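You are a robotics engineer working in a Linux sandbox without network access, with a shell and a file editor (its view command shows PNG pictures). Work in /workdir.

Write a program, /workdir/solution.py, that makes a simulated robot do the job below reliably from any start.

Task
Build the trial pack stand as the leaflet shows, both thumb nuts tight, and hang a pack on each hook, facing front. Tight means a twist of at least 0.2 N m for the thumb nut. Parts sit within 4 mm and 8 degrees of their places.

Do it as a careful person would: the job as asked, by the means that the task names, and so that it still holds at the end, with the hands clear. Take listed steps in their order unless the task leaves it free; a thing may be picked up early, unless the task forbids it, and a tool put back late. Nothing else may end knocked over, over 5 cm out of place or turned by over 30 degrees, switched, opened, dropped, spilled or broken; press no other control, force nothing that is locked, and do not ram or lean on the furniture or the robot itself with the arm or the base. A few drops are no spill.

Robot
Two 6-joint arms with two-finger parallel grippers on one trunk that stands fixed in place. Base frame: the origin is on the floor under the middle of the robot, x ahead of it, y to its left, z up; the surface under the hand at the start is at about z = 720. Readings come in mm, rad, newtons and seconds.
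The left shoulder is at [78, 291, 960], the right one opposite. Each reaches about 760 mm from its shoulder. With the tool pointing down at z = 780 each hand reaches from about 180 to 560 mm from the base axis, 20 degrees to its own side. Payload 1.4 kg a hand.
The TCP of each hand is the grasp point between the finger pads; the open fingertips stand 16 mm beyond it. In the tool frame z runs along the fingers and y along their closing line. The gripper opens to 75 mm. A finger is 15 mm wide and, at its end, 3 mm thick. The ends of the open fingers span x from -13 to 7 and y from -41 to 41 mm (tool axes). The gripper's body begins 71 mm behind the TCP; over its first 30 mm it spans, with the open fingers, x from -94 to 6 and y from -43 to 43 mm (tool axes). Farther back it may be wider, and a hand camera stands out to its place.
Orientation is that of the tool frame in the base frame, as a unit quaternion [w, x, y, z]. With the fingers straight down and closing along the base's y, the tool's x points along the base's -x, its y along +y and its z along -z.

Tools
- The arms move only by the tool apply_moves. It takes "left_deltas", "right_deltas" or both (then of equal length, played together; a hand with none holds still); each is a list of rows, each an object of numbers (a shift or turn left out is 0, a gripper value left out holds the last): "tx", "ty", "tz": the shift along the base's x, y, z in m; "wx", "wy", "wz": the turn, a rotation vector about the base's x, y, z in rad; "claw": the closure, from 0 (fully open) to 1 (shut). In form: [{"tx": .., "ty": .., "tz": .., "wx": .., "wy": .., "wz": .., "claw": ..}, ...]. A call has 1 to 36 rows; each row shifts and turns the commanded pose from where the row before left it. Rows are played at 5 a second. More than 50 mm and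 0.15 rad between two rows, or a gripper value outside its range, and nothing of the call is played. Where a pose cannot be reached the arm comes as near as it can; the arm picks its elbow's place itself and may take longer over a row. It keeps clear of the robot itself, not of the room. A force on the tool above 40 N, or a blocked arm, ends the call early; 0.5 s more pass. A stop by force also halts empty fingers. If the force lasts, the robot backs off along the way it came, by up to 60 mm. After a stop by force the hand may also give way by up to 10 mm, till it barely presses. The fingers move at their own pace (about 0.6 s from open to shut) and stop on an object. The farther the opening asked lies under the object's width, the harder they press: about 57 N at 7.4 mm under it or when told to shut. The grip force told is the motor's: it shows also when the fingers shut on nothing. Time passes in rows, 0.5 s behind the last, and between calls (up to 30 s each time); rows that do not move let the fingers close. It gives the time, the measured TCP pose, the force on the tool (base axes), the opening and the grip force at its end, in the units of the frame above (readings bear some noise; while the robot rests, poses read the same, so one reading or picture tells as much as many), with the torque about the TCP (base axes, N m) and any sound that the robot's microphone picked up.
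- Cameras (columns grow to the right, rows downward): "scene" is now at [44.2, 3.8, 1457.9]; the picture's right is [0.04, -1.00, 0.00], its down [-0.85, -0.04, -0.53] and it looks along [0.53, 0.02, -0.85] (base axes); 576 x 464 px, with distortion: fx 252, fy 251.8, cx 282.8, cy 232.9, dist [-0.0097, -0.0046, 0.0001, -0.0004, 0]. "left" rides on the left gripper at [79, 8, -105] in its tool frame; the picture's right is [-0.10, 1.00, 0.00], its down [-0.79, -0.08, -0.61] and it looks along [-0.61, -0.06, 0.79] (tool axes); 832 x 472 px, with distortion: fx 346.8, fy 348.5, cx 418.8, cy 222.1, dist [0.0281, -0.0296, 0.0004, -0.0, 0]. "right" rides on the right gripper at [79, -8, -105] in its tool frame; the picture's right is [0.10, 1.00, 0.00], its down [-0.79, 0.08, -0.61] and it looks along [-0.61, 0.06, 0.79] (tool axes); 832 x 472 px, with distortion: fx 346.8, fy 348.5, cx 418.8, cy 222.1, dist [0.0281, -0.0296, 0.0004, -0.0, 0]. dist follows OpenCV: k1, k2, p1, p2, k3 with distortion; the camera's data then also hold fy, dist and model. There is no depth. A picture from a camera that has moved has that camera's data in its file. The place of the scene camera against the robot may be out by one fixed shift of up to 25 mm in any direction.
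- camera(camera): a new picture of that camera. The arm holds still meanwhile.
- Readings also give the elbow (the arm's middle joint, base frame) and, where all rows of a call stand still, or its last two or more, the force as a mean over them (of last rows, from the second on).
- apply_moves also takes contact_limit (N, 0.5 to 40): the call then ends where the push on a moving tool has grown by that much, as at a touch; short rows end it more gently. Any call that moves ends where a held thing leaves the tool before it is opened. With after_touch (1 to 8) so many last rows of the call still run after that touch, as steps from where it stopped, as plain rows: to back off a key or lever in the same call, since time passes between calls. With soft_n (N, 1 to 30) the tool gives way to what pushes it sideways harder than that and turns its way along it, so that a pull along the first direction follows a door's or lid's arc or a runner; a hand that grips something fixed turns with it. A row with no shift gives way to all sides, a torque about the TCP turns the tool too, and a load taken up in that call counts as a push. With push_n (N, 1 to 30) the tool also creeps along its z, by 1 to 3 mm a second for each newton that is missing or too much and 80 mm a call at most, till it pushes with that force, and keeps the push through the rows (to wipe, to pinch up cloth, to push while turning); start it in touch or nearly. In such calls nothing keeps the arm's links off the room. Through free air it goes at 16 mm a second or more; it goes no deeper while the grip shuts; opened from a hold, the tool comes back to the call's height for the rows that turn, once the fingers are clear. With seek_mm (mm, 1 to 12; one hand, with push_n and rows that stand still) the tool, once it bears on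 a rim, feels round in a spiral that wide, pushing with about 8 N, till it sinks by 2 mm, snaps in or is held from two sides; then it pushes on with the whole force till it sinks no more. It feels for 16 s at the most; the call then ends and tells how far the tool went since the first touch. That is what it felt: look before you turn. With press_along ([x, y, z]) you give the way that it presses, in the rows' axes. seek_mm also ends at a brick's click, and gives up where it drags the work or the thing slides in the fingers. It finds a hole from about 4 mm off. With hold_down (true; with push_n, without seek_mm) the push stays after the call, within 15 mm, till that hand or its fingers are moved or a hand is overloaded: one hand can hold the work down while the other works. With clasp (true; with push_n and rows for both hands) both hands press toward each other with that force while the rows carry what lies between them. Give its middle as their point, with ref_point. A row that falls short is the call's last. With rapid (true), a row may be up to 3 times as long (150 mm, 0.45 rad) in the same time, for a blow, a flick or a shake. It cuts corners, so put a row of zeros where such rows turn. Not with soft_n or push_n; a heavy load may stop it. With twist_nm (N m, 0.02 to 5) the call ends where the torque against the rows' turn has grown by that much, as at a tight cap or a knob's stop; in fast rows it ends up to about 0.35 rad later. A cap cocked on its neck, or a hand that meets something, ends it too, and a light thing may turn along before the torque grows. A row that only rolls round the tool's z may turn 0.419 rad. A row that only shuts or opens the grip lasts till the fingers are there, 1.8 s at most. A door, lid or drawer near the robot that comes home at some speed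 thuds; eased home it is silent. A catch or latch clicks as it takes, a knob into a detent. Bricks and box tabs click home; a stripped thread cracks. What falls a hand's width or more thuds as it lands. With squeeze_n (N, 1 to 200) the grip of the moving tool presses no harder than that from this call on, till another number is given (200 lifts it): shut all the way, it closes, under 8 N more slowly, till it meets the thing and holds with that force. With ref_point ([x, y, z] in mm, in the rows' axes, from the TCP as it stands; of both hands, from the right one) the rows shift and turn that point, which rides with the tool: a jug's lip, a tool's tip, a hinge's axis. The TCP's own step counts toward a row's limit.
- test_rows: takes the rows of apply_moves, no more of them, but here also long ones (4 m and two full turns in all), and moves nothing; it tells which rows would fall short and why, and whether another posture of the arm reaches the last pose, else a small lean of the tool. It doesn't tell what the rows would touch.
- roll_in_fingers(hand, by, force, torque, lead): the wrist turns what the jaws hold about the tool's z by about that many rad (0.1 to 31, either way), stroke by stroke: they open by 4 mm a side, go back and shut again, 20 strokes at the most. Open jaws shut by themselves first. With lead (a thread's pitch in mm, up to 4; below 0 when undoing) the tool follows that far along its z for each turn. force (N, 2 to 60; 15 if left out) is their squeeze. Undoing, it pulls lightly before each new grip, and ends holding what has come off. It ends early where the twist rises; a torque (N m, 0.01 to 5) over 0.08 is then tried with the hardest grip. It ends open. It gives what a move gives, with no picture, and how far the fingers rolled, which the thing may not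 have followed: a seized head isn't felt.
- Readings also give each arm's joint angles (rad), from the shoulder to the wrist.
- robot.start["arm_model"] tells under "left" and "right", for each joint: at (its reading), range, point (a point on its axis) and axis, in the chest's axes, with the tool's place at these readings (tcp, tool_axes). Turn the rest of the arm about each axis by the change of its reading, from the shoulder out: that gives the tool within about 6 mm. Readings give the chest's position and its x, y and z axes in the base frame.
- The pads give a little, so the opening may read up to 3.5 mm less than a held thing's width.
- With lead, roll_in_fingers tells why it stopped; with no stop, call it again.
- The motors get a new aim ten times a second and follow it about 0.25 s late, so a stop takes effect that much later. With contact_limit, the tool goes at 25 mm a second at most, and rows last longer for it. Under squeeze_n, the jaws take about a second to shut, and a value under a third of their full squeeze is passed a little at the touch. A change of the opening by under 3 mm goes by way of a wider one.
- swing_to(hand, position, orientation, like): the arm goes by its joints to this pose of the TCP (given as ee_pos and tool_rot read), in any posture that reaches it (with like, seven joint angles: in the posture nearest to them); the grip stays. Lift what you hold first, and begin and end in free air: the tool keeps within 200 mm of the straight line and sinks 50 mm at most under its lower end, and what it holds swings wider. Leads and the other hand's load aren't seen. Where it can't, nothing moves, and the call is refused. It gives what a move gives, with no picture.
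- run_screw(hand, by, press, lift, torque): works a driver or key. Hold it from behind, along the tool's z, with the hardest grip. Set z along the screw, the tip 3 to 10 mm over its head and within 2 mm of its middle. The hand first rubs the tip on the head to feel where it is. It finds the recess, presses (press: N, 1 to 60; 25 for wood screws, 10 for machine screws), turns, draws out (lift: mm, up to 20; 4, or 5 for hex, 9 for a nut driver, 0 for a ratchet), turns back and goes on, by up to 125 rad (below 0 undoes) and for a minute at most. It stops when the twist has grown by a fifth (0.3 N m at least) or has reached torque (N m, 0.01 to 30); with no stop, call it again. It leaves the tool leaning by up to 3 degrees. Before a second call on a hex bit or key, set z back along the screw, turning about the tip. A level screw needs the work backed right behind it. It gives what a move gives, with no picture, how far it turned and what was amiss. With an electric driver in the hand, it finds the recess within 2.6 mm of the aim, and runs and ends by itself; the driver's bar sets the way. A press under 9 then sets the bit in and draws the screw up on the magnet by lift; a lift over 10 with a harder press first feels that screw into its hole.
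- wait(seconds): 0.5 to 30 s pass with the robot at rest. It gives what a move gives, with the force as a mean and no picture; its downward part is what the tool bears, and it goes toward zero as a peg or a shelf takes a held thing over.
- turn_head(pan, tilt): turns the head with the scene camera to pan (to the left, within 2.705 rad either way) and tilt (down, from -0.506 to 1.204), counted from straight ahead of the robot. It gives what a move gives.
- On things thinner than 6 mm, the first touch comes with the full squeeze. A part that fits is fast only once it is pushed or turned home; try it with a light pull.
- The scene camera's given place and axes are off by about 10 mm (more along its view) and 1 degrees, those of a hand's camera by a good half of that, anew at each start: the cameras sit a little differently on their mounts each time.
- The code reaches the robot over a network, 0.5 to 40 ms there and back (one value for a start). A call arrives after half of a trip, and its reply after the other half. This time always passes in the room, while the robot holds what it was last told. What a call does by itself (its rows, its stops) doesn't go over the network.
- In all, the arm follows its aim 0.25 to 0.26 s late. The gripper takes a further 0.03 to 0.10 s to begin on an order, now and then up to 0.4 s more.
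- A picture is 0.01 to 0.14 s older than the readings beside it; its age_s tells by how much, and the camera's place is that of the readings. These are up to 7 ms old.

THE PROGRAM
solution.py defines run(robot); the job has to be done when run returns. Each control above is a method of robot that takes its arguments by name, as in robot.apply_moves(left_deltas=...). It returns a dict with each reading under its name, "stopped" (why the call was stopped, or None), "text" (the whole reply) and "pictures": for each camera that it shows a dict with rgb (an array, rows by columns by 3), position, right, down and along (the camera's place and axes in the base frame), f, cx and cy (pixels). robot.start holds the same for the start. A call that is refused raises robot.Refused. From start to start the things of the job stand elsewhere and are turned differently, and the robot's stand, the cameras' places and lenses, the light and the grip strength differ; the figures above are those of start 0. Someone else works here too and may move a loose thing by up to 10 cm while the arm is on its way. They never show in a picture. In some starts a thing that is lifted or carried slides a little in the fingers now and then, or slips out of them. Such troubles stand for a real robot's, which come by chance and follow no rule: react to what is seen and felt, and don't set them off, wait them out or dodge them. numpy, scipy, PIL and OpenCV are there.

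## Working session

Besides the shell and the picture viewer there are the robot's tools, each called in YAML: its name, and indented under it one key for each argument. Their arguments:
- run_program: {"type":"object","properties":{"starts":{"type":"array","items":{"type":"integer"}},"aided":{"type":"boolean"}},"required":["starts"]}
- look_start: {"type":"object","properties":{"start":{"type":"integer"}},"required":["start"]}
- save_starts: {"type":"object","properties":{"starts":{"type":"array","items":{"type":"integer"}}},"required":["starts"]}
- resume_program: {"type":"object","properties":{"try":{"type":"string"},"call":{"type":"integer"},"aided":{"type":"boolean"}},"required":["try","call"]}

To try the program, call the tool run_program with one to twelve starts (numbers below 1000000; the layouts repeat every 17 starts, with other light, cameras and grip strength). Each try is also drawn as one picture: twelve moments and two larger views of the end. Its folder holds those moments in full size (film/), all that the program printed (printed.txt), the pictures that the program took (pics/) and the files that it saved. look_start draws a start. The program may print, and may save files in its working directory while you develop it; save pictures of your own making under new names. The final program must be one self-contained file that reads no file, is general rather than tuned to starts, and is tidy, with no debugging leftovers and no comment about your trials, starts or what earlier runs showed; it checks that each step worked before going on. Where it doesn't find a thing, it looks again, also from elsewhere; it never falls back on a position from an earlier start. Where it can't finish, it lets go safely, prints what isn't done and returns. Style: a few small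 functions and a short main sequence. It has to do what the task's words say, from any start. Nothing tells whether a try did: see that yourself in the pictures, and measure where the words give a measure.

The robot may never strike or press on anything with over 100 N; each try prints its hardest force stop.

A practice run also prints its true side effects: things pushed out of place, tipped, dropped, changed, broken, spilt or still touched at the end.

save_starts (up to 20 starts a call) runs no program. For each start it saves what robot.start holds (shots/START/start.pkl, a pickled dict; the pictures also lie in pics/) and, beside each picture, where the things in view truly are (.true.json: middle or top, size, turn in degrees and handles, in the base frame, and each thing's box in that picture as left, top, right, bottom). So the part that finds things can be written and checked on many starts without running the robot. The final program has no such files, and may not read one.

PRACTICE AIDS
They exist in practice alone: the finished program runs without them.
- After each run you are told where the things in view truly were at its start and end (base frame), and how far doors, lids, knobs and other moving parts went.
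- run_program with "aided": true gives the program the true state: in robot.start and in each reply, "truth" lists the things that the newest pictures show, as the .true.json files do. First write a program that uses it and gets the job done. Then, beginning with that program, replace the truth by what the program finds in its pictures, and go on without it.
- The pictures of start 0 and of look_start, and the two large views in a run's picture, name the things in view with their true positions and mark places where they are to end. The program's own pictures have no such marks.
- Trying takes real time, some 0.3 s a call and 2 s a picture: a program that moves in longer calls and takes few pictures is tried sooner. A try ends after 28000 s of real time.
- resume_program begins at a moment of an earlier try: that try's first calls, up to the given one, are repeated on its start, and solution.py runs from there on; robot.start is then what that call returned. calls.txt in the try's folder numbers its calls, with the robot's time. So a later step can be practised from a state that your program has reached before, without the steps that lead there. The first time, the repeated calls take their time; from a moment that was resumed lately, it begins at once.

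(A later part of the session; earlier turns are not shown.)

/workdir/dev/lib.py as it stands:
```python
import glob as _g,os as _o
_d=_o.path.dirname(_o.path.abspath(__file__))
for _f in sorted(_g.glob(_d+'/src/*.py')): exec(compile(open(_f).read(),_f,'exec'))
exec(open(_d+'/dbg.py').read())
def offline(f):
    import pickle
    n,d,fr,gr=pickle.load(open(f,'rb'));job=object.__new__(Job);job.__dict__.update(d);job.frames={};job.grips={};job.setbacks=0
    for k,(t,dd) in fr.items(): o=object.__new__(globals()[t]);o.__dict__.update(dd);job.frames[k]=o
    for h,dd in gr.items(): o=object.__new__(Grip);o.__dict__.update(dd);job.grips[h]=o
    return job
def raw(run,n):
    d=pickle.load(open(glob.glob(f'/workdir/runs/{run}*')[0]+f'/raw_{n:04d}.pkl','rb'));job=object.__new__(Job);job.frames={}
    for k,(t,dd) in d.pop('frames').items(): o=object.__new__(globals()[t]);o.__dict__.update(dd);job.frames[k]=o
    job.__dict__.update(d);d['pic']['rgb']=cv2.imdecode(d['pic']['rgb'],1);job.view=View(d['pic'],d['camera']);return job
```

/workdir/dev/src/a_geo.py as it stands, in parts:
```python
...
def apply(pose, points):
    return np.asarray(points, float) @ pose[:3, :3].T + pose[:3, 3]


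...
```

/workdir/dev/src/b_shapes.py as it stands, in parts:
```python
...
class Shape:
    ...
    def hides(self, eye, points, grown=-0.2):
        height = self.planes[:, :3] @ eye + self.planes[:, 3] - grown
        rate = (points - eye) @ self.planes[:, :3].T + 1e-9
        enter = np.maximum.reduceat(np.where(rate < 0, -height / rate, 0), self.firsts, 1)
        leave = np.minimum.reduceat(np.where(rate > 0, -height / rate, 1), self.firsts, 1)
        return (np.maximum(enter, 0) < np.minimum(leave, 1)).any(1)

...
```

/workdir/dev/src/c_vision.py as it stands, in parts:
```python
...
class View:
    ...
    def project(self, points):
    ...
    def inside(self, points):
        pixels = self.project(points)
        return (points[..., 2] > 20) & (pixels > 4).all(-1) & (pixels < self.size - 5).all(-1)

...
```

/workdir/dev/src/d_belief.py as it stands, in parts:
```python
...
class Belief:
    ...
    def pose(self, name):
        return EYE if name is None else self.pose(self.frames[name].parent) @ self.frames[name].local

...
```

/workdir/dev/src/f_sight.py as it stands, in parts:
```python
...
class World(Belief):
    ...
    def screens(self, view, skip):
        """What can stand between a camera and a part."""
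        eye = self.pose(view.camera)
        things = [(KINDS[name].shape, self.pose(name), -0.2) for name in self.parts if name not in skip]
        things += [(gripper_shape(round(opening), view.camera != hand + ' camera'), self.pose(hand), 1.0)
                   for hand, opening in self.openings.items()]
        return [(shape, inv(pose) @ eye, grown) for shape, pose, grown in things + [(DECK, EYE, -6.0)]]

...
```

```bash
cd /workdir/dev; sed -n '1,106p;121,232p' src/b_shapes.py
```

```text
# ---------------------------------------------------------------- models

def box(x0, x1, y0, y1):
    return np.array([[x0, y0], [x1, y0], [x1, y1], [x0, y1]], float)


def square(half, x=0, y=0):
    return box(x - half, x + half, y - half, y + half)


def disc(radius, x=0, y=0, corners=20):
    angles = np.arange(corners) * 2 * np.pi / corners
    return np.c_[x + radius * np.cos(angles), y + radius * np.sin(angles)]


def level(outline, z, frame=EYE):
    return apply(frame, np.c_[outline, np.full(len(outline), z)])


class Shape:
    """Convex solids, the edges that a camera sees on them and spots of known colour."""

    def __init__(self, spacing, contrast=8):
        self.spacing, self.contrast = spacing, contrast
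        self.solids, self.hulls, self.rims, self.lines, self.marks = [], [], [], [], []

    def edge(self, start, end, face, other_face, seen=True, smooth=False):
        length = norm(end - start)
        count = max(1, int(length / self.spacing + 0.6))
        self.rims += list(np.linspace(start, end, 2 + int(length / max(7, self.spacing))))
        for t in (np.arange(count) + 0.5) / count if seen else ():
            self.lines.append(np.r_[start + t * (end - start), (end - start) / length, face, other_face, smooth, length / count])

    def outline(self, outline, z, frame=EYE):
        points = level(outline, z + 0.01, frame)
        for start, end in zip(points, np.roll(points, -1, 0)):
            self.edge(start, end, frame[:3, 2], frame[:3, 2])

    def prism(self, outline, z0, z1, frame=EYE, top=None, seen='bottom top sides'):
        low, high = level(outline, z0, frame), level(outline if top is None else top, z1, frame)
        self.solids.append(np.unique(ConvexHull(np.r_[low, high]).equations.round(5), axis=0))
        self.hulls.append(np.linspace(low, high, 5).reshape(-1, 3))
        faces, up = unit(np.cross(np.roll(low, -1, 0) - low, high - low)), frame[:3, 2]
        for i in range(len(low)):
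            self.edge(low[i - 1], low[i], faces[i - 1], -up, 'bottom' in seen)
            self.edge(high[i - 1], high[i], faces[i - 1], up, 'top' in seen)
            self.edge(low[i], high[i], faces[i - 1], faces[i], 'sides' in seen, faces[i - 1] @ faces[i] > 0.8)

    def paint(self, colour, xs, ys, z, frame=EYE):
        for point in level(list(product(xs, ys)), z + 0.01, frame):
            self.marks.append(np.r_[point, frame[:3, 2], COLOURS.index(colour)])

    def finish(self):
        lines, marks = np.reshape(self.lines, (-1, 14)), np.reshape(self.marks, (-1, 7))
        self.points, self.along, self.faces = lines[:, :3], lines[:, 3:6], lines[:, 6:12].reshape(-1, 2, 3)
        self.smooth, self.lengths = lines[:, 12] > 0, lines[:, 13]
        self.spots, self.spot_faces, self.colours = marks[:, :3], marks[:, 3:6], marks[:, 6].astype(int)
        self.planes = np.vstack(self.solids)
        self.firsts = np.cumsum([0] + [len(solid) for solid in self.solids[:-1]])
        rims = np.array(self.rims)
        self.dots = rims[np.unique((rims / 2.5).round(), axis=0, return_index=True)[1]]
        self.corners = rims[ConvexHull(rims).vertices]
        self.low, self.high = rims.min(0), rims.max(0)
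        self.middle = (self.low + self.high) / 2
        self.radius = norm(rims - self.middle, axis=1).max()
        return self

    def distance(self, points, limit, radii=0):
        """How near the nearest point or ball comes, up to a limit."""
        near = np.maximum(self.low - points, points - self.high).max(1) < limit + radii
        if not near.any():
            return limit
        heights = self.planes[:, :3] @ points[near].T + self.planes[:, 3:] - np.broadcast_to(radii, len(near))[near]
        return min(limit, np.maximum.reduceat(heights, self.firsts).min())

    def hides(self, eye, points, grown=-0.2):
        height = self.planes[:, :3] @ eye + self.planes[:, 3] - grown
        rate = (points - eye) @ self.planes[:, :3].T + 1e-9
        enter = np.maximum.reduceat(np.where(rate < 0, -height / rate, 0), self.firsts, 1)
        leave = np.minimum.reduceat(np.where(rate > 0, -height / rate, 1), self.firsts, 1)
        return (np.maximum(enter, 0) < np.minimum(leave, 1)).any(1)

    def facing(self, eye, most=1000):
        """The edge points and the spots that an eye at this place sees."""
        cosines = (unit(eye - self.points)[:, None] * self.faces).sum(2)
        edges = np.flatnonzero(np.where(self.smooth, cosines.prod(1) < 0, cosines.max(1) > 0.03))
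        edges = edges[::1 + len(edges) // most]
        spots = np.flatnonzero((unit(eye - self.spots) * self.spot_faces).sum(1) > 0.15)
        return edges[~self.hides(eye, self.points[edges])], spots[~self.hides(eye, self.spots[spots])]


def gap(shape, pose, other, other_pose, limit=30.0):
    """The clearance between two shapes, up to a limit."""
    offset = inv(other_pose) @ pose
    if norm(apply(offset, shape.middle) - other.middle) > shape.radius + other.radius + limit:
        return limit
    limit = other.distance(apply(offset, shape.dots), limit)
    return shape.distance(apply(inv(offset), other.dots), limit) if limit > 0 else limit


COLOURS = ['red', 'orange', 'green', 'blue', 'dark', 'pale']
FEET, PLATE, SOCKET_X, SOCKET_Y, SOCKET_TOP = 3.0, 8.0, 122.0, 30.0, 38.0
SHOULDER, STUD_TOP, BAR_HEIGHT, NUT_HEIGHT = 130.0, 158.0, 20.0, 16.0
HOOK_PITCH, ROD_Z, ROD_TIP, HOLE_TOP = 73.0, -14.0, np.array([0, -62.3, -8.5]), 88.0


def holder_shape():
    shape = Shape(6)
    shape.prism(box(-75, 75, -85, 85), 0, 10)
    shape.prism(box(-72, 72, -8, -2), 10, 45)
    for x in (-40, 40):
        shape.prism(square(14, x, 60), 10, 28)
    shape.paint('orange', [-66, -26, 26, 66], [-76, -45, 30, 76], 10)
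    shape.paint('pale', [-88, 88], [-60, 0, 60], 0)
    shape.paint('pale', [-50, 0, 50], [-98, 110], 0)
    return shape.finish()


def post_shape():
    shape = Shape(5)
    shape.prism(square(7), 0, SHOULDER, seen='sides')
    shape.prism(disc(3, corners=12), SHOULDER, STUD_TOP, seen='top sides')
    shape.spacing = 1.5
    shape.prism(square(7), 0, SHOULDER, seen='bottom top')
    return shape.finish()


def bar_shape():
    shape = Shape(4)
    shape.prism(box(-113.5, 113.5, -3, 3), 0, BAR_HEIGHT, seen='bottom top')
    shape.spacing = 1.8
    for x in (-SOCKET_X, SOCKET_X):
        shape.prism(disc(9, x), 0, BAR_HEIGHT)
        shape.outline(disc(3.5, x, corners=10), BAR_HEIGHT)
    for hook, side in product((-HOOK_PITCH, 0, HOOK_PITCH), (-14.5, 14.5)):
        stop = np.array([[-3, 0.1], [3, 0.1], [1.5, 3], [-1.5, 3]]) + [hook + side, BAR_HEIGHT]
        shape.prism(stop, -3, 3, rx(90), seen='sides')
    for frame, z in ((rx(90), 3), (rz(180) @ rx(90), 3)):
        shape.paint('dark', np.linspace(-105, 105, 8), [10], z, frame)
    shape.paint('dark', [-128, -100, -73, -37, 0, 37, 73, 100, 128], [0], BAR_HEIGHT)
    shape.paint('pale', [-100, -50, 0, 50, 100], [-24, 24], 0)
    shape.paint('pale', [-148, 148], [0], 0)
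    return shape.finish()


def nut_shape():
    shape = Shape(2)
    shape.prism(disc(13.5, corners=32), 0, NUT_HEIGHT)
    shape.paint('red', [-6, 6], [-6, 6], NUT_HEIGHT)
    for yaw in range(0, 360, 45):
        shape.paint('red', [0], [8], 13.5, rz(yaw) @ rx(90))
        shape.paint('pale', [23], [0], 0, rz(yaw))
    return shape.finish()


def hook_shape():
    """The origin lies on the top of the bar that the hook hangs on."""
    shape = Shape(2, contrast=5)
    for yaw, length in ((0, 18.7), (180, 22)):
        leg = np.array([[3.3, 2.6 - length], [6.3, -length], [6.3, 1.5], [3.3, 1.5]])
        shape.prism(leg, -10, 10, rz(yaw + 90) @ rx(90), seen='')
        for start, end, face in ((leg[3] - [0, 1.5], leg[0], [0, -1, 0]), (leg[0], leg[1], [0, -0.65, -0.76]), (leg[1], leg[2] + [0, 1.5], [0, 1, 0])):
            for x in (-10, 10):
                shape.edge(*apply(rz(yaw), [(x, *start), (x, *end), face, (x / 10, 0, 0)]))
        shape.edge(*apply(rz(yaw), [(-10, *leg[1]), (10, *leg[1]), (0, 1, 0), (0, -0.65, -0.76)]))
    shape.prism(box(-10, 10, -6.3, 6.3), 0, 3, seen='top')
    shape.prism(disc(2.2, 0, ROD_Z, 12), 6.3, 52.5, rx(90), seen='sides')
    shape.prism(disc(2.2, corners=12), 0, 11.3, shift(0, -52.5, ROD_Z) @ rx(60.7), seen='top sides')
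    return shape.finish()


def pack_shape(colour):
    shape = Shape(3.5)
    shape.prism(box(-24, 24, -10, 10), 0, 66)
    shape.prism(np.array([[-24, 66], [24, 66], [24, 91], [21, 94], [-21, 94], [-24, 91]]), -1, 1, rx(90))
    for side in (EYE, rz(180)):
        shape.outline(box(-21.2, 21.2, 15.8, 57), 10, side @ rx(90))
        shape.paint(colour, [-12, 12], [62], 10, side @ rx(90))
        shape.outline(np.array([[-12, 74.4], [12, 74.4], [0, HOLE_TOP]]), 1, side @ rx(90))
        shape.paint(colour, [-17, 17], [72, 86], 1, side @ rx(90))
        shape.paint(colour, [0], [12, 33, 54], 24, side @ rz(90) @ rx(90))
        shape.paint(colour, [-14, 14], [6], 66, side)
        shape.paint('pale', [-14, 14], [32], 10, side @ rx(90))
    return shape.finish()


@lru_cache(None)
def gripper_shape(opening, with_arm=True):
    """Fingers, palm and, with_arm, the motors and the camera; in the tool's frame."""
    shape = Shape(22)
    for side in (-1, 1):
        slices = [(z, box(back, 7, *sorted([side * opening / 2, side * (opening / 2 + thick)])))
                  for z, back, thick in ((-57, -92, 26), (-33, -49, 16), (-12, -29, 7.5), (16, -5, 3))]
        for (z0, wide), (z1, narrow) in zip(slices, slices[1:]):
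            shape.prism(wide, z0, z1, top=narrow, seen='')
    shape.prism(box(-94, 8, -opening / 2 - 26, opening / 2 + 26), -68, -57, seen='')
    shape.prism(box(-94, 8, -45, 45), -101, -57, seen='')
    if with_arm:
        shape.prism(disc(40, -44, corners=8), -200, -101, seen='')
        shape.prism(box(-10, 98, -20, 20), -124, -86, seen='')
    return shape.finish()


@lru_cache(None)
def fingers_shape(opening):
    """The outlines of the fingers as the hand's camera sees them."""
    shape = Shape(2.5)
    shape.prism(square(1), -500, -499, seen='')
    front = np.array([1.0, 0, 0])
    outer = [[6, 2.57, 14], [6, 5.08, 0], [6, 7.7, -14], [6, 10.28, -20], [6, 16.55, -35], [6, 21.2, -46]]
    inner = [[-5.76, 0.09, 14], [-12.07, -0.03, 6], [-18.83, 0, -2], [-31.18, 0.9, -15], [-44.36, 1.8, -30]]
    for side, line in product((-1, 1), (outer, inner)):
        line = (np.array(line) + [0, opening / 2, 0]) * [1, side, 1]
        for start, end in zip(line, line[1:]):
            shape.edge(start, end, front, front)
    return shape.finish()
```

```bash
cd /workdir/dev; ./lg 046_start9 "take_stock" 130 | head -70; cat ovs.py
```

```text
==== checkpoint take_stock call 23
#23 take_stock
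#23 examine first hook
#23 travel right [ 406.4 -108.4 841.2] 
 #26 right holh:84 basb:91 barb:82 lefp:75 firh:29 sech:78 thih:85 rigp:85 grep:98 sup88
 ray az 34 el -52 d 202
#26 travel right [416. -72.5 841.2] 
 #29 right holh:79 basb:84 sech:86 firh:22 rigp:70 thih:78 lefp:82 sup87
 ray az -57 el -53 d 202
#29 locate first hook
#29 travel right [370.9 -40.1 900.5] 
 #32 right holh:83 basb:87 lefp:67 rigp:68 sech:83 thih:79 sup87
 ray az -28 el -52 d 319
#32 spot first hook 
 -> True
#32 examine first hook
#32 travel right [378.8 -53.8 813.4] 
 #35 right holh:84 basb:85 firh:43 sech:82 lefp:80 rigp:66 barb:79 thih:77 sup84
 ray az -26 el -53 d 202
#35 travel right [394.5 -91.9 813.4] 
 #38 right basb:85 holh:87 lefp:62 barb:78 firh:53 sech:83 secn:88 sup73
 ray az 78 el -52 d 202
#38 travel right [414.2 -89.4 813.4] 
 #41 right basb:82 barb:74 holh:82 firh:46 secn:87 lefp:71 sech:85 sup70
 ray az 123 el -52 d 202
#41 travel right [ 135.2 -506.7 1000. ]
#45 spot first hook 
 -> True
#45 examine first hook
#45 travel right [ 602.1 -228.7 889. ] 
 #48 right basb:73 rigp:68 holh:87 lefp:81 firh:38 sup43
 ray az 47 el -38 d 346
#48 travel right [ 602.1 -228.3 889. ] 
 #51 right basb:87 rigp:62 holh:80 lefp:76 firh:42 sup84
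 ray az 47 el -37 d 342
#51 spot first hook 
 -> True
#51 examine first hook
#51 travel right [ 494.9 -317.9 889. ] 
 #54 right firh:52
 ray az -43 el -36 d 342
#54 travel right [ 495.8 -322.4 889. ] 
 #57 right firh:49
 ray az -43 el -37 d 342
#57 travel right [ 495.3 -322.3 889. ] 
 #60 right firh:48
 ray az -43 el -37 d 343
#60 travel right [ 363. -127.1 857.6] 
 #63 right holh:82 basb:80 rigp:68 sech:83 thih:76 sup78
 ray az -27 el -52 d 272
#63 spot first hook 
 -> True
#63 examine first hook
#63 travel right [ 422.5 -108.2 877.3] 
 #66 right basb:86 holh:84 lefp:83 firh:35 sech:83 thih:84 rigp:81 sup86
 ray az 17 el -53 d 265
#66 travel right [452.6 -57.6 816.2] 
 #69 right holh:81 basb:88 lefp:59 rigp:66 firh:22 sech:84 thih:83 sup87
 ray az -41 el -38 d 201
#69 travel right [ 135.2 -506.7 1000. ]
#71 travel left [479.8 70.2 835.9] 
 #74 left holh:85 basb:85 sech:85 barb:75 thih:86 lefp:69 sup74
 ray az -46 el -36 d 275
#74 spot first hook 
 -> True
#74 examine first hook
#74 travel left [457. 93. 821.5] 
 #77 left basb:84 holh:81 firh:48 barb:70 sech:80 thih:75 sup72
 ray az -33 el -52 d 204
#77 travel left [465.8 57.5 821.5] 
import sys,cv2,numpy as np,glob
R=glob.glob(f'/workdir/runs/{sys.argv[1]}*')[0]
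ims=[]
for a in sys.argv[2:]:
    p=a.split(':');im=cv2.imread(f'{R}/ov_{int(p[0]):04d}.jpg')
    if len(p)>1:
        x,y,s=map(float,p[1].split(','));w,h=416/s,354/s;x0=int(np.clip(x-w/2,0,832-w));y0=int(np.clip(y-h/2,0,472-h))
        im=cv2.resize(im[y0:y0+int(h),x0:x0+int(w)],(416,354),interpolation=cv2.INTER_CUBIC)
    else: im=cv2.resize(im,(624,354),interpolation=cv2.INTER_AREA)
    cv2.putText(im,p[0],(3,14),0,.5,(0,255,255),1);ims.append(im)
rows=[[]]
for im in ims:
    if sum(i.shape[1] for i in rows[-1])+im.shape[1]>1250: rows.append([])
    rows[-1].append(im)
W=max(sum(i.shape[1] for i in r) for r in rows)
cv2.imwrite('/tmp/a.png',np.vstack([np.pad(np.hstack(r),((0,0),(0,W-sum(i.shape[1] for i in r)),(0,0))) for r in rows]))
```

```bash
cd /workdir/dev; cat > crop.py <<'EOF'
"""crop.py RUN x,y,z HALF_MM N N N ... : raw crops about a world point (no overlay unless N ends with o)"""
import sys;sys.path.insert(0,'/workdir/dev')
from lib import *
R=sys.argv[1];pt=np.array(eval(sys.argv[2]),float);half=float(sys.argv[3]);ims=[]
for a in sys.argv[4:]:
    n=int(a.rstrip('o'));j=raw(R,n);v=j.view;p=apply(inv(j.pose(v.camera)),pt[None]);px=v.project(p)[0];h=half*v.focal[0]/p[0,2]
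    im=cv2.imread(glob.glob(f'/workdir/runs/{R}')[0]+f'/ov_{n:04d}.jpg')[...,::-1] if a.endswith('o') else j.pic['rgb']
    s=155/h;im=cv2.warpAffine(np.ascontiguousarray(im),np.array([[s,0,155-s*px[0]],[0,s,155-s*px[1]]]),(310,310),flags=cv2.INTER_CUBIC)
    if not a.endswith('o'): im=(255*(im/max(1,np.percentile(im,99)))**.8).clip(0,255).astype(np.uint8)
    cv2.putText(im,a,(3,14),0,.5,(255,255,0),1);ims.append(im)
while len(ims)%4 and len(ims)>4: ims.append(ims[0]*0)
cv2.imwrite('/tmp/a.png',np.vstack([np.hstack(ims[i:i+4]) for i in range(0,len(ims),4)])[...,::-1])
EOF
python3 crop.py 046_start9 395,-65,731 60 26 29 35 38 41 63 77 38o; ./lg 046_start9 "#77 travel" 130 | grep -v travel | head -60
```

```text
 #80 left basb:82 blup:83 grep:75 firh:40 barb:73 sup72
 ray az 58 el -52 d 204
 #83 left basb:80 holh:80 barb:85 grep:73 rigp:70 sech:79 thih:81 secn:89 sup82
 ray az 27 el -51 d 269
#83 spot first hook 
 -> False
 #88 right holh:83 basb:85 lefp:62 sech:76 thih:78 rigp:81 sup77
 ray az 18 el -53 d 270
#88 spot first hook 
 -> True
#88 examine first hook
 #91 right holh:79 basb:96 rigp:71 thih:75 sech:79 barb:85 firh:40 sup87
 ray az 33 el -52 d 265
 #94 right holh:84 rigp:64 lefp:72 basb:60 thih:87 sech:71 firh:11 sup61
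 ray az -43 el -37 d 269
 #97 right holh:88 barb:70 lefp:66 sech:83 thih:80 rigp:71
 ray az 93 el -52 d 268
#97 spot first hook 
 -> False
 #102 left holh:75 barb:83 sech:92 thih:72 secn:88
 ray az -122 el -52 d 273
#102 spot first hook 
 -> True
#102 examine first hook
 #105 left holh:84 barb:76 basb:76 lefp:64 rigp:65 firh:27 sup87
 ray az -93 el -52 d 204
 #108 left basb:69 barb:76 holh:87 blup:80 grep:80 thih:86 sech:76 firh:27 secn:89 rigp:88 sup79
 ray az 13 el -52 d 206
 #111 left basb:92 orap:77 blup:75 grep:76 firn:85 sup84
 ray az 58 el -51 d 269
#111 spot first hook 
 -> False
 #114 left barb:76 blup:77 basb:82 grep:88 orap:91 secn:89 firn:90 sup85
 ray az 12 el -67 d 272
#114 spot first hook 
 -> True
#114 examine first hook
 #117 left basb:75 blup:73 orap:73 grep:86 barb:63 holh:86 firh:14 sup83
 ray az 13 el -51 d 272
 #120 left basb:76 blup:86 grep:81 firh:8 secn:90 barb:87 orap:90 firn:94 sup74
 ray az -62 el -37 d 270
 #123 left basb:72 sup65
 ray az -1 el -51 d 271
#123 spot first hook 
 -> True
#123 examine first hook
 #126 left firh:42 basb:73 holh:69 sup76
 ray az -18 el -51 d 203
 #129 left basb:74 firh:59 blup:96 sup70
 ray az 58 el -37 d 206
==== checkpoint set_base call 129
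#129 set_base
#129 base_way
#129 put_aside bar 
#129 plan bar [0. 0. 0.] 
#129 grasp bar left grip(p0 w6 b7)
 #132 left basb:76 holh:84 barb:75 lefp:73 rigp:- sup81
 #135 left holh:88 barb:73 basb:84 lefp:68 rigp:- sup80
#145 check_load left
 #146 left holh:85 basb:81 barb:75 lefp:67 rigp:91 sup87
```

View /tmp/a.png

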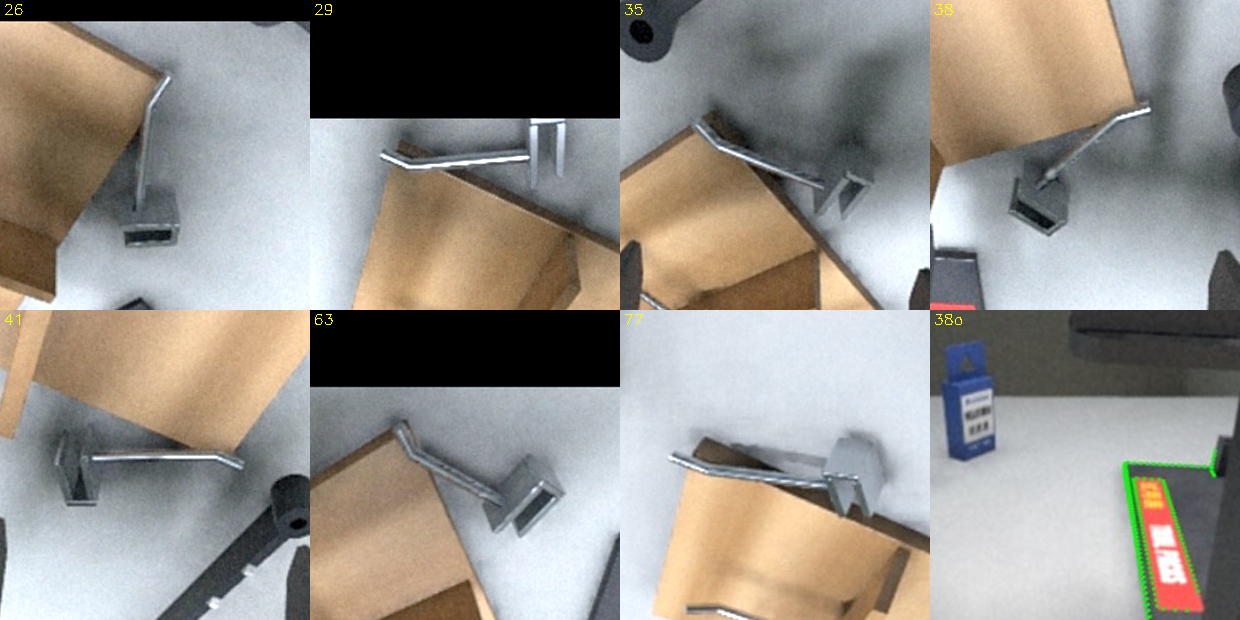

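```bash
cd /workdir/dev; cat > near.py <<'EOF'
"""near.py RUN x,y,z [maxn] : looks that have a point in view, nearest first"""
import sys;sys.path.insert(0,'/workdir/dev')
from lib import *
R=sys.argv[1];pt=np.array(eval(sys.argv[2]),float);mx=int(sys.argv[3]) if len(sys.argv)>3 else 9999;out=[]
for f in sorted(glob.glob(f'/workdir/runs/{R}/raw_*.pkl')):
    n=int(f[-8:-4])
    if n>mx: break
    j=raw(R,n);v=j.view;p=apply(inv(j.pose(v.camera)),pt[None])
    if v.inside(p).all() and not any(s.hides(b[:3,3],apply(b,p),g).any() for s,b,g in j.screens(v,j.parts)): out.append((int(norm(p)),n))
print(*[f'{n}({d})' for d,n in sorted(out)[:16]])
EOF
python3 near.py 046_start11 403,-287,740 400; python3 near.py 046_start7 347,-83,727 150;  python3 near.py 046_start10 184,240,790 400; ./lg 046_start10 "take_stock" 130 | head -40
```

```text
43(207) 28(215) 162(219) 159(223) 31(229) 34(229) 324(258) 40(274) 165(287) 156(292) 37(304) 327(313) 398(333) 360(337) 267(355) 76(363)
114(189) 40(190) 131(199) 124(216) 28(230) 37(231) 127(233) 138(235) 31(273) 140(326) 11(345) 34(352) 14(414)
299(191) 128(207) 302(249) 310(257) 277(265) 184(274) 82(358) 194(386) 22(415) 120(821) 176(844)
==== checkpoint take_stock call 22
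#22 take_stock
#22 examine third hook
#22 travel right [ 264.9 -224.4 841.3] 
 #25 right holh:80 lefp:83 thih:75 sech:65 firh:85 basb:48 rigp:- sup46
 ray az -58 el -54 d 210
#25 examine second nut
#25 travel right [ 135.2 -506.7 1000. ]
#27 travel left [460. 67.6 822.3] 
 #30 left basb:79 holh:83 secn:31 lefp:74 sup77
 ray az -32 el -53 d 208
#30 travel left [448.5 21.1 812.6] 
 #33 left basb:82 blup:73 secn:39 firn:85 sup76
 ray az 43 el -38 d 204
#33 locate second nut
#33 travel left [386.5 28.9 900.5] 
 #36 left basb:82 blup:74 holh:- orap:- sup83
 ray az 13 el -52 d 323
#36 spot second nut 
 -> False
#36 travel left [ 135.2 506.7 1000. ]
#39 spot second nut 
 -> True
#39 examine second nut
#39 travel left [478. 142.3 822.2] 
 #42 left basb:79 holh:89 secn:28 sup68
 ray az -33 el -54 d 207
#42 travel left [466.3 95.8 812.5] 
 #45 left basb:78 blup:71 orap:72 secn:17 sup70
 ray az 42 el -38 d 205
#45 spot second nut 
 -> True
#45 examine second nut
#45 travel left [ 135.2 506.7 1000. ]
#47 travel right [ 233.4 -106.8 865.6] 
 #50 right basb:76 barb:83 firn:88 secn:87 sup66
 ray az 122 el -53 d 275
#50 examine orange pack
#50 travel right [ 135.2 -506.7 1000. ]
#52 travel left [317.9 359.1 843.7] 
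```

View /workdir/runs/046_start10/film.png

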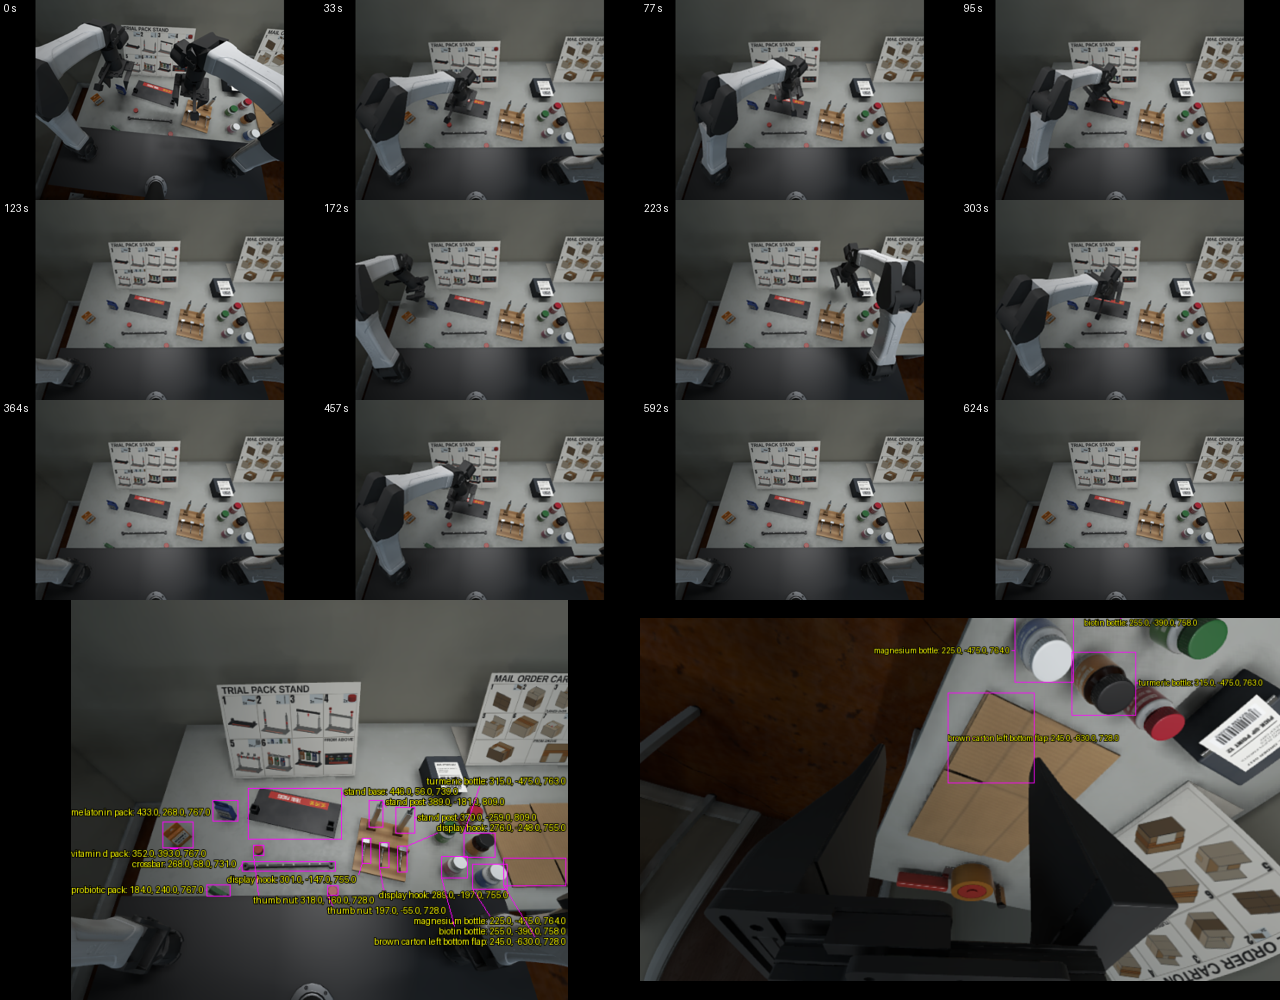

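```bash
cd /workdir/dev; python3 crop.py 046_start11 403,-287,740 60 43 28 162 31; cp /tmp/a.png /tmp/b1.png; python3 crop.py 046_start7 347,-83,727 60 40 28 37 31;  cp /tmp/a.png /tmp/b2.png; python3 crop.py 046_start10 184,240,770 110 299 128 302 184; python3 -c "
import cv2,numpy as np
cv2.imwrite('/tmp/a.png',np.vstack([cv2.imread(f) for f in ('/tmp/b1.png','/tmp/b2.png','/tmp/a.png')]))"; ./lg 046_start10 "#50 examine orange" 130 | grep -v "travel" | sed -n '4,50p'
```

```text
#55 locate green pack
#58 spot green pack 
 -> True
#58 examine green pack
 #61 right grep:0
 ray az -70 el -83 d 209
 #64 right thih:83 holh:66 grep:0 rigp:- sech:89 lefp:-
 ray az 62 el -53 d 270
#64 spot green pack 
 -> False
 #69 left holh:79 basb:79 barb:76 firh:74 sech:61 lefp:68 secn:90 rigp:80 sup81
 ray az -92 el -53 d 273
#69 spot green pack 
 -> False
 #72 left basb:67 barb:81 blup:89 firn:88 sup56
 ray az -93 el -53 d 269
#72 spot green pack 
 -> False
 #77 right holh:80 lefp:66 sech:80 thih:77 basb:83 firh:75 sup84
 ray az -57 el -53 d 277
#77 spot green pack 
 -> False
 #82 left basb:80 blup:81 barb:75 orap:72 sup62
 ray az -92 el -53 d 272
#82 spot green pack 
 -> False
 #87 right holh:83 barb:77 rigp:59 lefp:75 thih:74 sech:84 basb:90 secn:88 firh:67 sup77
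 ray az 92 el -53 d 273
#87 spot green pack 
 -> False
 #92 left basb:81 holh:82 lefp:58 rigp:60 firh:82 sup80
 ray az -46 el -38 d 271
#92 spot green pack 
 -> False
 #95 left orap:88
 ray az 102 el -53 d 270
#95 spot green pack 
 -> False
 #98 left basb:76 holh:86 barb:80 secn:89 lefp:- sech:91 sup81
 ray az -106 el -52 d 271
#98 spot green pack 
 -> False
 #101 left basb:78 sup65
 ray az 12 el -53 d 272
#101 spot green pack 
 -> False
 #106 right basb:68 sup40
```

View /tmp/a.png

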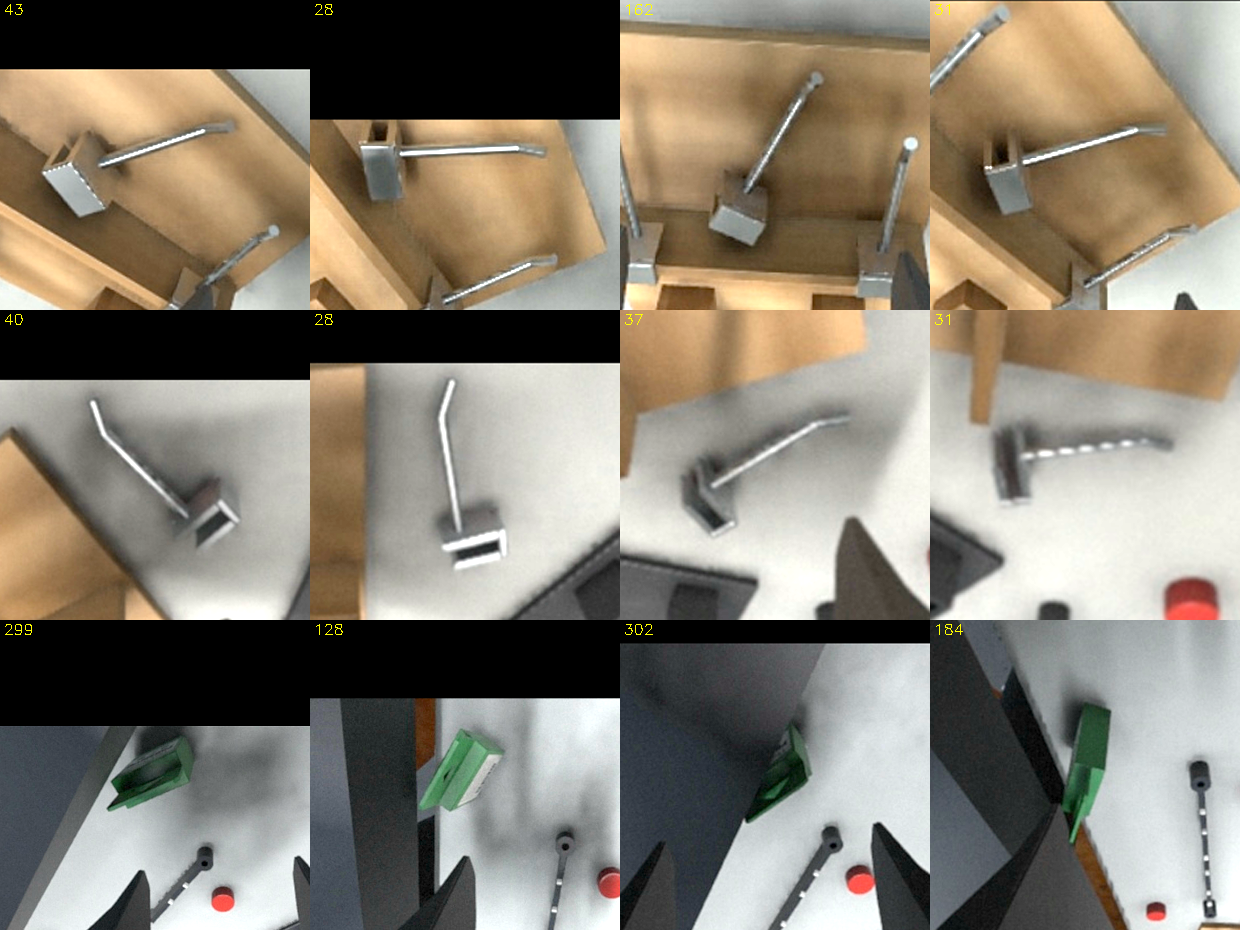

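```bash
cd /workdir/dev; grep -B7 -m2 "fell short" /workdir/runs/046_start10/log.txt | sed 's/  */ /g' | cut -c1-330; grep "checkpoint" /workdir/runs/046_start{7,9,10,11}/log.txt | sed 's/.*start//; s/.log.txt:==== checkpoint//' | tr '\n' ';' | cut -c1-1900
```

```text
620s #299 examine green pack
620s #299 travel left [169.5 264. 917. ] 
 #301 apply l n5 [-66.5 12.9 46.7 0.4 0.4 -15.9] [163.7, 256.4, 917.6] F [2.3, -1.0, 2.6] w 75.1 Tz 0.03 0.0 
 #302 left camera barb:72 blup:93 grep:63 basb:79 orap:91 firn:90 sup72
 ray az -63 el -68 d 271
624s #302 travel left [166.4 303.5 904.6] 
 #304 apply l n8 [ -0.3 46.6 -10.5 -12.3 -7.1 -15.1] [164.9, 273.6, 928.3] F [-0.8, -1.1, -2.6] w 75.1 Tz 0.04 0.1 
 !! travel the arm fell short
--
628s #307 examine green pack
628s #307 travel left [183.5 305.7 904.6] 
 #309 apply l n13 [-197.1 259.3 25.8 -0.8 3.8 -88.6] [193.8, 305.8, 912.5] F [2.3, -0.6, 2.0] w 75.1 Tz 0.04 0.0 
 #310 left camera basb:71 barb:80 grep:72 blup:92 firn:92 sup62
 ray az -94 el -54 d 276
633s #310 travel left [176.2 212.8 916.9] 
 #312 apply l n23 [-17. -97.2 7.3 7.7 22.4 157.5] [193.7, 305.8, 912.5] F [2.9, 0.8, -0.2] w 75.1 Tz 0.02 0.1 
 !! travel the arm fell short
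7 survey call 0;7 take_stock call 22;7 set_base call 69;7 left post call 256;7 right post call 311;7 setback call 336;7 right post call 337;7 setback call 351;7 right post call 352;7 bar call 387;7 first nut call 455;7 second nut call 790;7 first hook call 921;7 setback call 921;7 first hook call 921;7 setback call 980;7 first hook call 980;7 setback call 990;7 first hook call 990;7 setback call 1000;7 first hook call 1000;7 setback call 1013;7 first hook call 1013;7 setback call 1018;7 first hook call 1018;7 setback call 1021;9 survey call 0;9 take_stock call 23;9 set_base call 129;9 setback call 160;9 setback call 167;9 setback call 214;9 setback call 217;9 setback call 220;9 setback call 223;9 setback call 226;10 survey call 0;10 take_stock call 22;10 setback call 106;10 setback call 162;10 setback call 218;10 setback call 285;10 setback call 304;10 setback call 312;10 setback call 317;11 survey call 0;11 take_stock call 22;11 setback call 114;11 setback call 212;11 setback call 327;11 setback call 429;11 setback call 526;11 set_base call 634;11 left post call 806;11 right post call 856;11 bar call 905;11 first nut call 962;11 second nut call 1091;11 first hook call 1224;11 second hook call 1269;11 setback call 1269;11 second hook call 1269;11 setback call 1275;11 second hook call 1275;11 setback call 1281;11 second hook call 1281;11 setback call 1287;11 second hook call 1287;11 setback call 1293;11 second hook call 1293;11 setback call 1299;11 second hook call 1299;11 setback call 1305;
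```

```bash
cd /workdir/dev; cat src/c_vision.py; sed -n 40,101p src/a_geo.py
```

```text
# ---------------------------------------------------------------- pictures

class View:
    """A picture with its lens. Points are given in the camera's frame."""

    def __init__(self, picture, camera):
        self.camera = camera
        self.focal = np.array([picture['f'], picture.get('fy', picture['f'])])
        self.centre = np.array([picture['cx'], picture['cy']])
        self.lens = np.array(picture.get('dist', np.zeros(5)), float)
        left, _, right = np.linalg.svd(np.c_[picture['right'], picture['down'], picture['along']])
        self.told = shift(*picture['position'])
        self.told[:3, :3] = left @ right
        image = cv2.GaussianBlur(picture['rgb'].astype(np.float32), (0, 0), 0.7)
        self.size = np.array(image.shape[1::-1])
        pixels = image[::4, ::4].reshape(-1, 3)
        greys = pixels[pixels.min(1) > 0.7 * pixels.max(1)]
        bright = greys[np.argsort(greys.sum(1))[int(0.8 * len(greys)):int(0.97 * len(greys))]]
        self.image = image * (200 / np.median(bright, 0))

    def project(self, points):
        flat = points[..., :2] / np.maximum(points[..., 2:], 1)
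        x, y = flat[..., 0], flat[..., 1]
        square_radius = np.minimum(x * x + y * y, 2.2)
        k1, k2, p1, p2 = self.lens[:4]
        scale = 1 + square_radius * (k1 + k2 * square_radius) + 2 * p1 * y + 2 * p2 * x
        bent = np.stack([x * scale + p2 * square_radius, y * scale + p1 * square_radius], -1)
        return bent * self.focal + self.centre

    def inside(self, points):
        pixels = self.project(points)
        return (points[..., 2] > 20) & (pixels > 4).all(-1) & (pixels < self.size - 5).all(-1)

    def across(self, points, along):
        """The pixels of edge points and the directions across their edges."""
        pixels = self.project(points)
        return pixels, unit(self.project(points + 0.1 * along) - pixels)[..., ::-1] * [-1, 1]

    def lookup(self, layer, pixels):
        pixels = np.clip(pixels.round(), 0, self.size - 1).astype(int)
        return layer[pixels[..., 1], pixels[..., 0]]

    @lru_cache(2)
    def colours(self):
        """For each pixel and each of COLOURS whether it has that colour."""
        hue, strength, value = cv2.split(cv2.cvtColor(self.image, cv2.COLOR_RGB2HSV))
        vivid = (strength > 0.28) & (value > 30)
        return np.dstack([vivid & ((hue < 15) | (hue > 335)), vivid & (hue >= 15) & (hue < 50),
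                          vivid & (hue > 85) & (hue < 175), vivid & (strength > 0.36) & (hue > 195) & (hue < 255),
                          (strength < 0.3) & (value < 110), (strength < 0.22) & (value > 75)])

    @lru_cache(4)
    def edges(self, blur):
        """Edge strength with twice the edge's direction as a complex number, smeared over some pixels."""
        dx, dy = (cv2.Sobel(self.image, cv2.CV_32F, *order) / 4 for order in ((1, 0), (0, 1)))
        tensor = ((dx + 1j * dy) ** 2).mean(2)
        tensor /= np.abs(tensor) + 14 ** 2
        parts = [cv2.GaussianBlur(part, (0, 0), blur) for part in (tensor.real, tensor.imag)]
        return (parts[0] + 1j * parts[1]) * max(1, 0.8 * blur)

    def nearest_edges(self, pixels, normals, reach, contrast):
        """For each pixel the offset along its normal to the likeliest edge, and that edge's strength."""
        offsets = np.arange(-int(reach) - 2, int(reach) + 3)
        grid = (pixels[:, None, None] + offsets[:, None, None] * normals[:, None, None]
                + np.array([-2, -1, 0, 1, 2])[:, None] * (normals[:, ::-1] * [1, -1])[:, None, None])
        samples = cv2.remap(self.image, grid.reshape(len(pixels), -1, 2).astype(np.float32), None,
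                            cv2.INTER_LINEAR, borderMode=cv2.BORDER_REPLICATE)
        profile = samples.reshape(grid.shape[:3] + (3,)).mean(2)
        slope = norm(profile[:, 2:] - profile[:, :-2], axis=2) / np.sqrt(3)
        middle, light = slope[:, 1:-1], np.minimum(1, (profile[:, 2:-2].mean(2) + 15) / 150)
        strength = (middle > slope[:, :-2]) * (middle >= slope[:, 2:]) * middle ** 2 / (middle ** 2 + light * contrast ** 2)
        best = (strength * np.exp(-(offsets[2:-2] / reach) ** 2)).argmax(1)
        rows = np.arange(len(best))
        before, peak, after = slope[rows, best], slope[rows, best + 1], slope[rows, best + 2]
        fine = np.clip(0.5 * (before - after) / np.minimum(before - 2 * peak + after, -1e-6), -0.5, 0.5)
        return offsets[2:-2][best] + fine, strength[rows, best]

    def visible(self, shape, pose, screens):
        """The edge points and spots of a shape that are in the picture and not behind any screen."""
        chosen = []
        for indices, points in zip(shape.facing(inv(pose)[:3, 3]), (shape.points, shape.spots)):
            points = apply(pose, points[indices])
            keep = self.inside(points)
            for other, back, grown in screens:
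                keep[keep] = ~other.hides(back[:3, 3], apply(back, points[keep]), grown)
            chosen.append(indices[keep])
        return chosen


class Fit:
    """The pose of a shape in a camera's frame, drawn onto the picture's edges from a first guess."""

    def __init__(self, view, shape, expected, cov, chosen, pose, reaches):
        self.view, self.shape, self.chosen, self.pose = view, shape, chosen, pose
        prior = inv(cov)
        for reach in reaches:
            self.improve(prior, untwist(inv(expected) @ self.pose), reach)
        offset = untwist(inv(expected) @ self.pose)
        self.surprise = offset @ prior @ offset
        self.merit = (self.score + self.key_score) / 2 - 0.004 * self.surprise

    def rates(self):
        """Pixels, normals and how far each edge point moves along its normal with the pose."""
        local = self.shape.points[self.chosen]
        points = apply(self.pose, local)
        pixels, normals = self.view.across(points, self.shape.along[self.chosen] @ self.pose[:3, :3].T)
        pull = normals * self.view.focal / points[:, 2:]
        pull = np.c_[pull, -(pull * points[:, :2]).sum(1) / points[:, 2]] @ self.pose[:3, :3]
        return pixels, normals, np.c_[pull, np.cross(local, pull)]

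    def improve(self, prior, offset, reach):
        pixels, normals, rates = self.rates()
        wanted, strength = self.view.nearest_edges(pixels, normals, reach, self.shape.contrast)
        alone = uncrowded(pixels, normals) if reach < 5 else np.ones(len(pixels))
        step = np.zeros(6)
        for width in np.maximum(0.6, 0.5 * reach * 0.75 ** np.arange(6)):
            miss = rates @ step - wanted
            weights = alone * np.maximum(0, strength - 0.15) / (1 + (miss / width) ** 2) ** 2 / max(1.3, 2 * width) ** 2
            self.information, self.slope = rates.T @ (rates * weights[:, None]), rates.T @ (weights * miss)
            change = -solve(self.information + prior, self.slope + prior @ (offset + step))
            step += change
        self.slope += self.information @ change
        self.pose = self.pose @ twist(step)
        matches = strength * np.exp(-0.4 * (rates @ step - wanted) ** 2)
        leverage = (rates * solve(rates.T @ rates + prior, rates.T).T).sum(1)
        self.score, self.key_score = np.average(matches, weights=alone), np.average(matches, weights=alone * leverage)
        pulls = alone[:, None] * unit(rates[:, :3]) ** 2
        self.support = (matches @ pulls + 1) / (pulls.sum(0) + 2)


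def uncrowded(pixels, normals):
    """Low weights for edges so close to a parallel one that the picture blurs them into one."""
    apart = pixels[None] - pixels[:, None]
    across = np.abs((apart * normals[:, None]).sum(2))
    crowded = (across > 0.8) & (across < 3.5) & ((apart ** 2).sum(2) < 50) & (np.abs(normals @ normals.T) > 0.97)
    return np.where(crowded.any(1), 0.2, 1.0)


def best_fit(view, shape, expected, cov, screens):
    """The best of several fits begun within the uncertainty, or None if too little is in view."""
    chosen = view.visible(shape, expected, screens)[0]
    if len(chosen) < 14:
        return None
    fit = Fit(view, shape, expected, cov, chosen[::1 + len(chosen) // 120], expected, [2])
    rates = fit.rates()[2]
    doubt = np.sqrt(np.percentile(((rates @ cov) * rates).sum(1), 95))
    reaches = [reach for reach in (24, 13, 7, 4, 2.5) if reach < 2.5 * doubt + 4.1]
    for start in [np.zeros(6), *CHANCE.multivariate_normal(np.zeros(6), 1.5 * cov, int(min(60, 3 * doubt)))]:
        other = Fit(view, shape, expected, cov, fit.chosen, expected @ twist(start), reaches[CHANCE.integers(2) * (doubt > 4):])
        fit = max(fit, other, key=lambda candidate: candidate.merit)
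        if fit.merit > 0.8 and len(chosen) > 60 and shape.radius > 100:
            break
    chosen = view.visible(shape, fit.pose, screens)[0]
    return Fit(view, shape, expected, cov, chosen, fit.pose, [3, 2, 2]) if len(chosen) >= 14 else None


def search_tile(view, back, shape, places, rest, screens):
    """Scores a shape resting at these places at every yaw; gives the best pose for each place."""
    centre = places.mean(0)
    blur = float(np.clip(round(3.5 * view.focal[0] / norm(apply(back, centre))), 1.5, 6))
    offsets = ((places - centre) @ back[:3, :3].T)[:, None]
    yaws = np.arange(0, 360, 5 if shape.radius > 70 else 10 if shape.radius > 25 else 360)
    scores = np.ones((len(yaws), len(places)))
    for yaw, score in zip(yaws, scores):
        pose = back @ shift(*centre) @ rz(yaw) @ rest
        edges, spots = shape.facing(inv(pose)[:3, 3], 90)
        if len(spots):
            pixels = view.project(apply(pose, shape.spots[spots]) + offsets)
            votes = view.lookup(view.colours(), pixels)[:, np.arange(len(spots)), shape.colours[spots]]
            score *= share(votes, view.lookup(screens, pixels))
            score *= score > 0.5
        if score.any():
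            points = apply(pose, shape.points[edges])
            normals = view.across(points, shape.along[edges] @ pose[:3, :3].T)[1] @ [1, -1j]
            pixels = view.project(points + offsets[score > 0])
            votes = np.clip((view.lookup(view.edges(blur), pixels) * normals ** 2).real, -0.2, 0.7) / 0.7
            score[score > 0] *= share(votes, view.lookup(screens, pixels))
    return [(column.max(), shift(*place) @ rz(yaws[column.argmax()]) @ rest)
            for place, column in zip(places, scores.T) if column.max() > 0.2]


def share(votes, unseen):
    """The mean vote of each row; what cannot be seen counts as a weak vote."""
    return np.where(unseen, 0.35, votes).mean(1)



def turn(axis, degrees):
    i, j = (axis + 1) % 3, (axis + 2) % 3
    pose = np.eye(4)
    pose[i, i] = pose[j, j] = np.cos(degrees * DEG)
    pose[j, i] = np.sin(degrees * DEG)
    pose[i, j] = -pose[j, i]
    return pose


def rx(degrees):
    return turn(0, degrees)


def ry(degrees):
    return turn(1, degrees)


def rz(degrees):
    return turn(2, degrees)


def apply(pose, points):
    return np.asarray(points, float) @ pose[:3, :3].T + pose[:3, 3]


def twist(step):
    """The pose for a shift and a rotation vector."""
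    pose = shift(*step[:3])
    pose[:3, :3] = cv2.Rodrigues(np.array(step[3:], float))[0]
    return pose


def untwist(pose):
    return np.r_[pose[:3, 3], cv2.Rodrigues(pose[:3, :3].copy())[0].ravel()]


def between(start, end):
    """The shift and the turn from one pose to another, in the base's axes."""
    return np.r_[end[:3, 3] - start[:3, 3], untwist(end @ inv(start))[3:]]


def stepped(pose, step):
    return shift(*(pose[:3, 3] + step[:3])) @ twist(np.r_[0, 0, 0, step[3:]]) @ shift(*-pose[:3, 3]) @ pose


def adjoint(pose):
    rot, out = pose[:3, :3], np.zeros((6, 6))
    out[:3, :3] = out[3:, 3:] = rot
    out[:3, 3:] = np.cross(pose[:3, 3], rot.T).T
    return out


def spread(x, y, z, about_x, about_y, about_z):
    """A covariance from deviations in mm and degrees."""
    return np.diag([x, y, z, about_x * DEG, about_y * DEG, about_z * DEG]) ** 2


def unit(vectors):
    return vectors / (norm(vectors, axis=-1, keepdims=True) + 1e-12)
```

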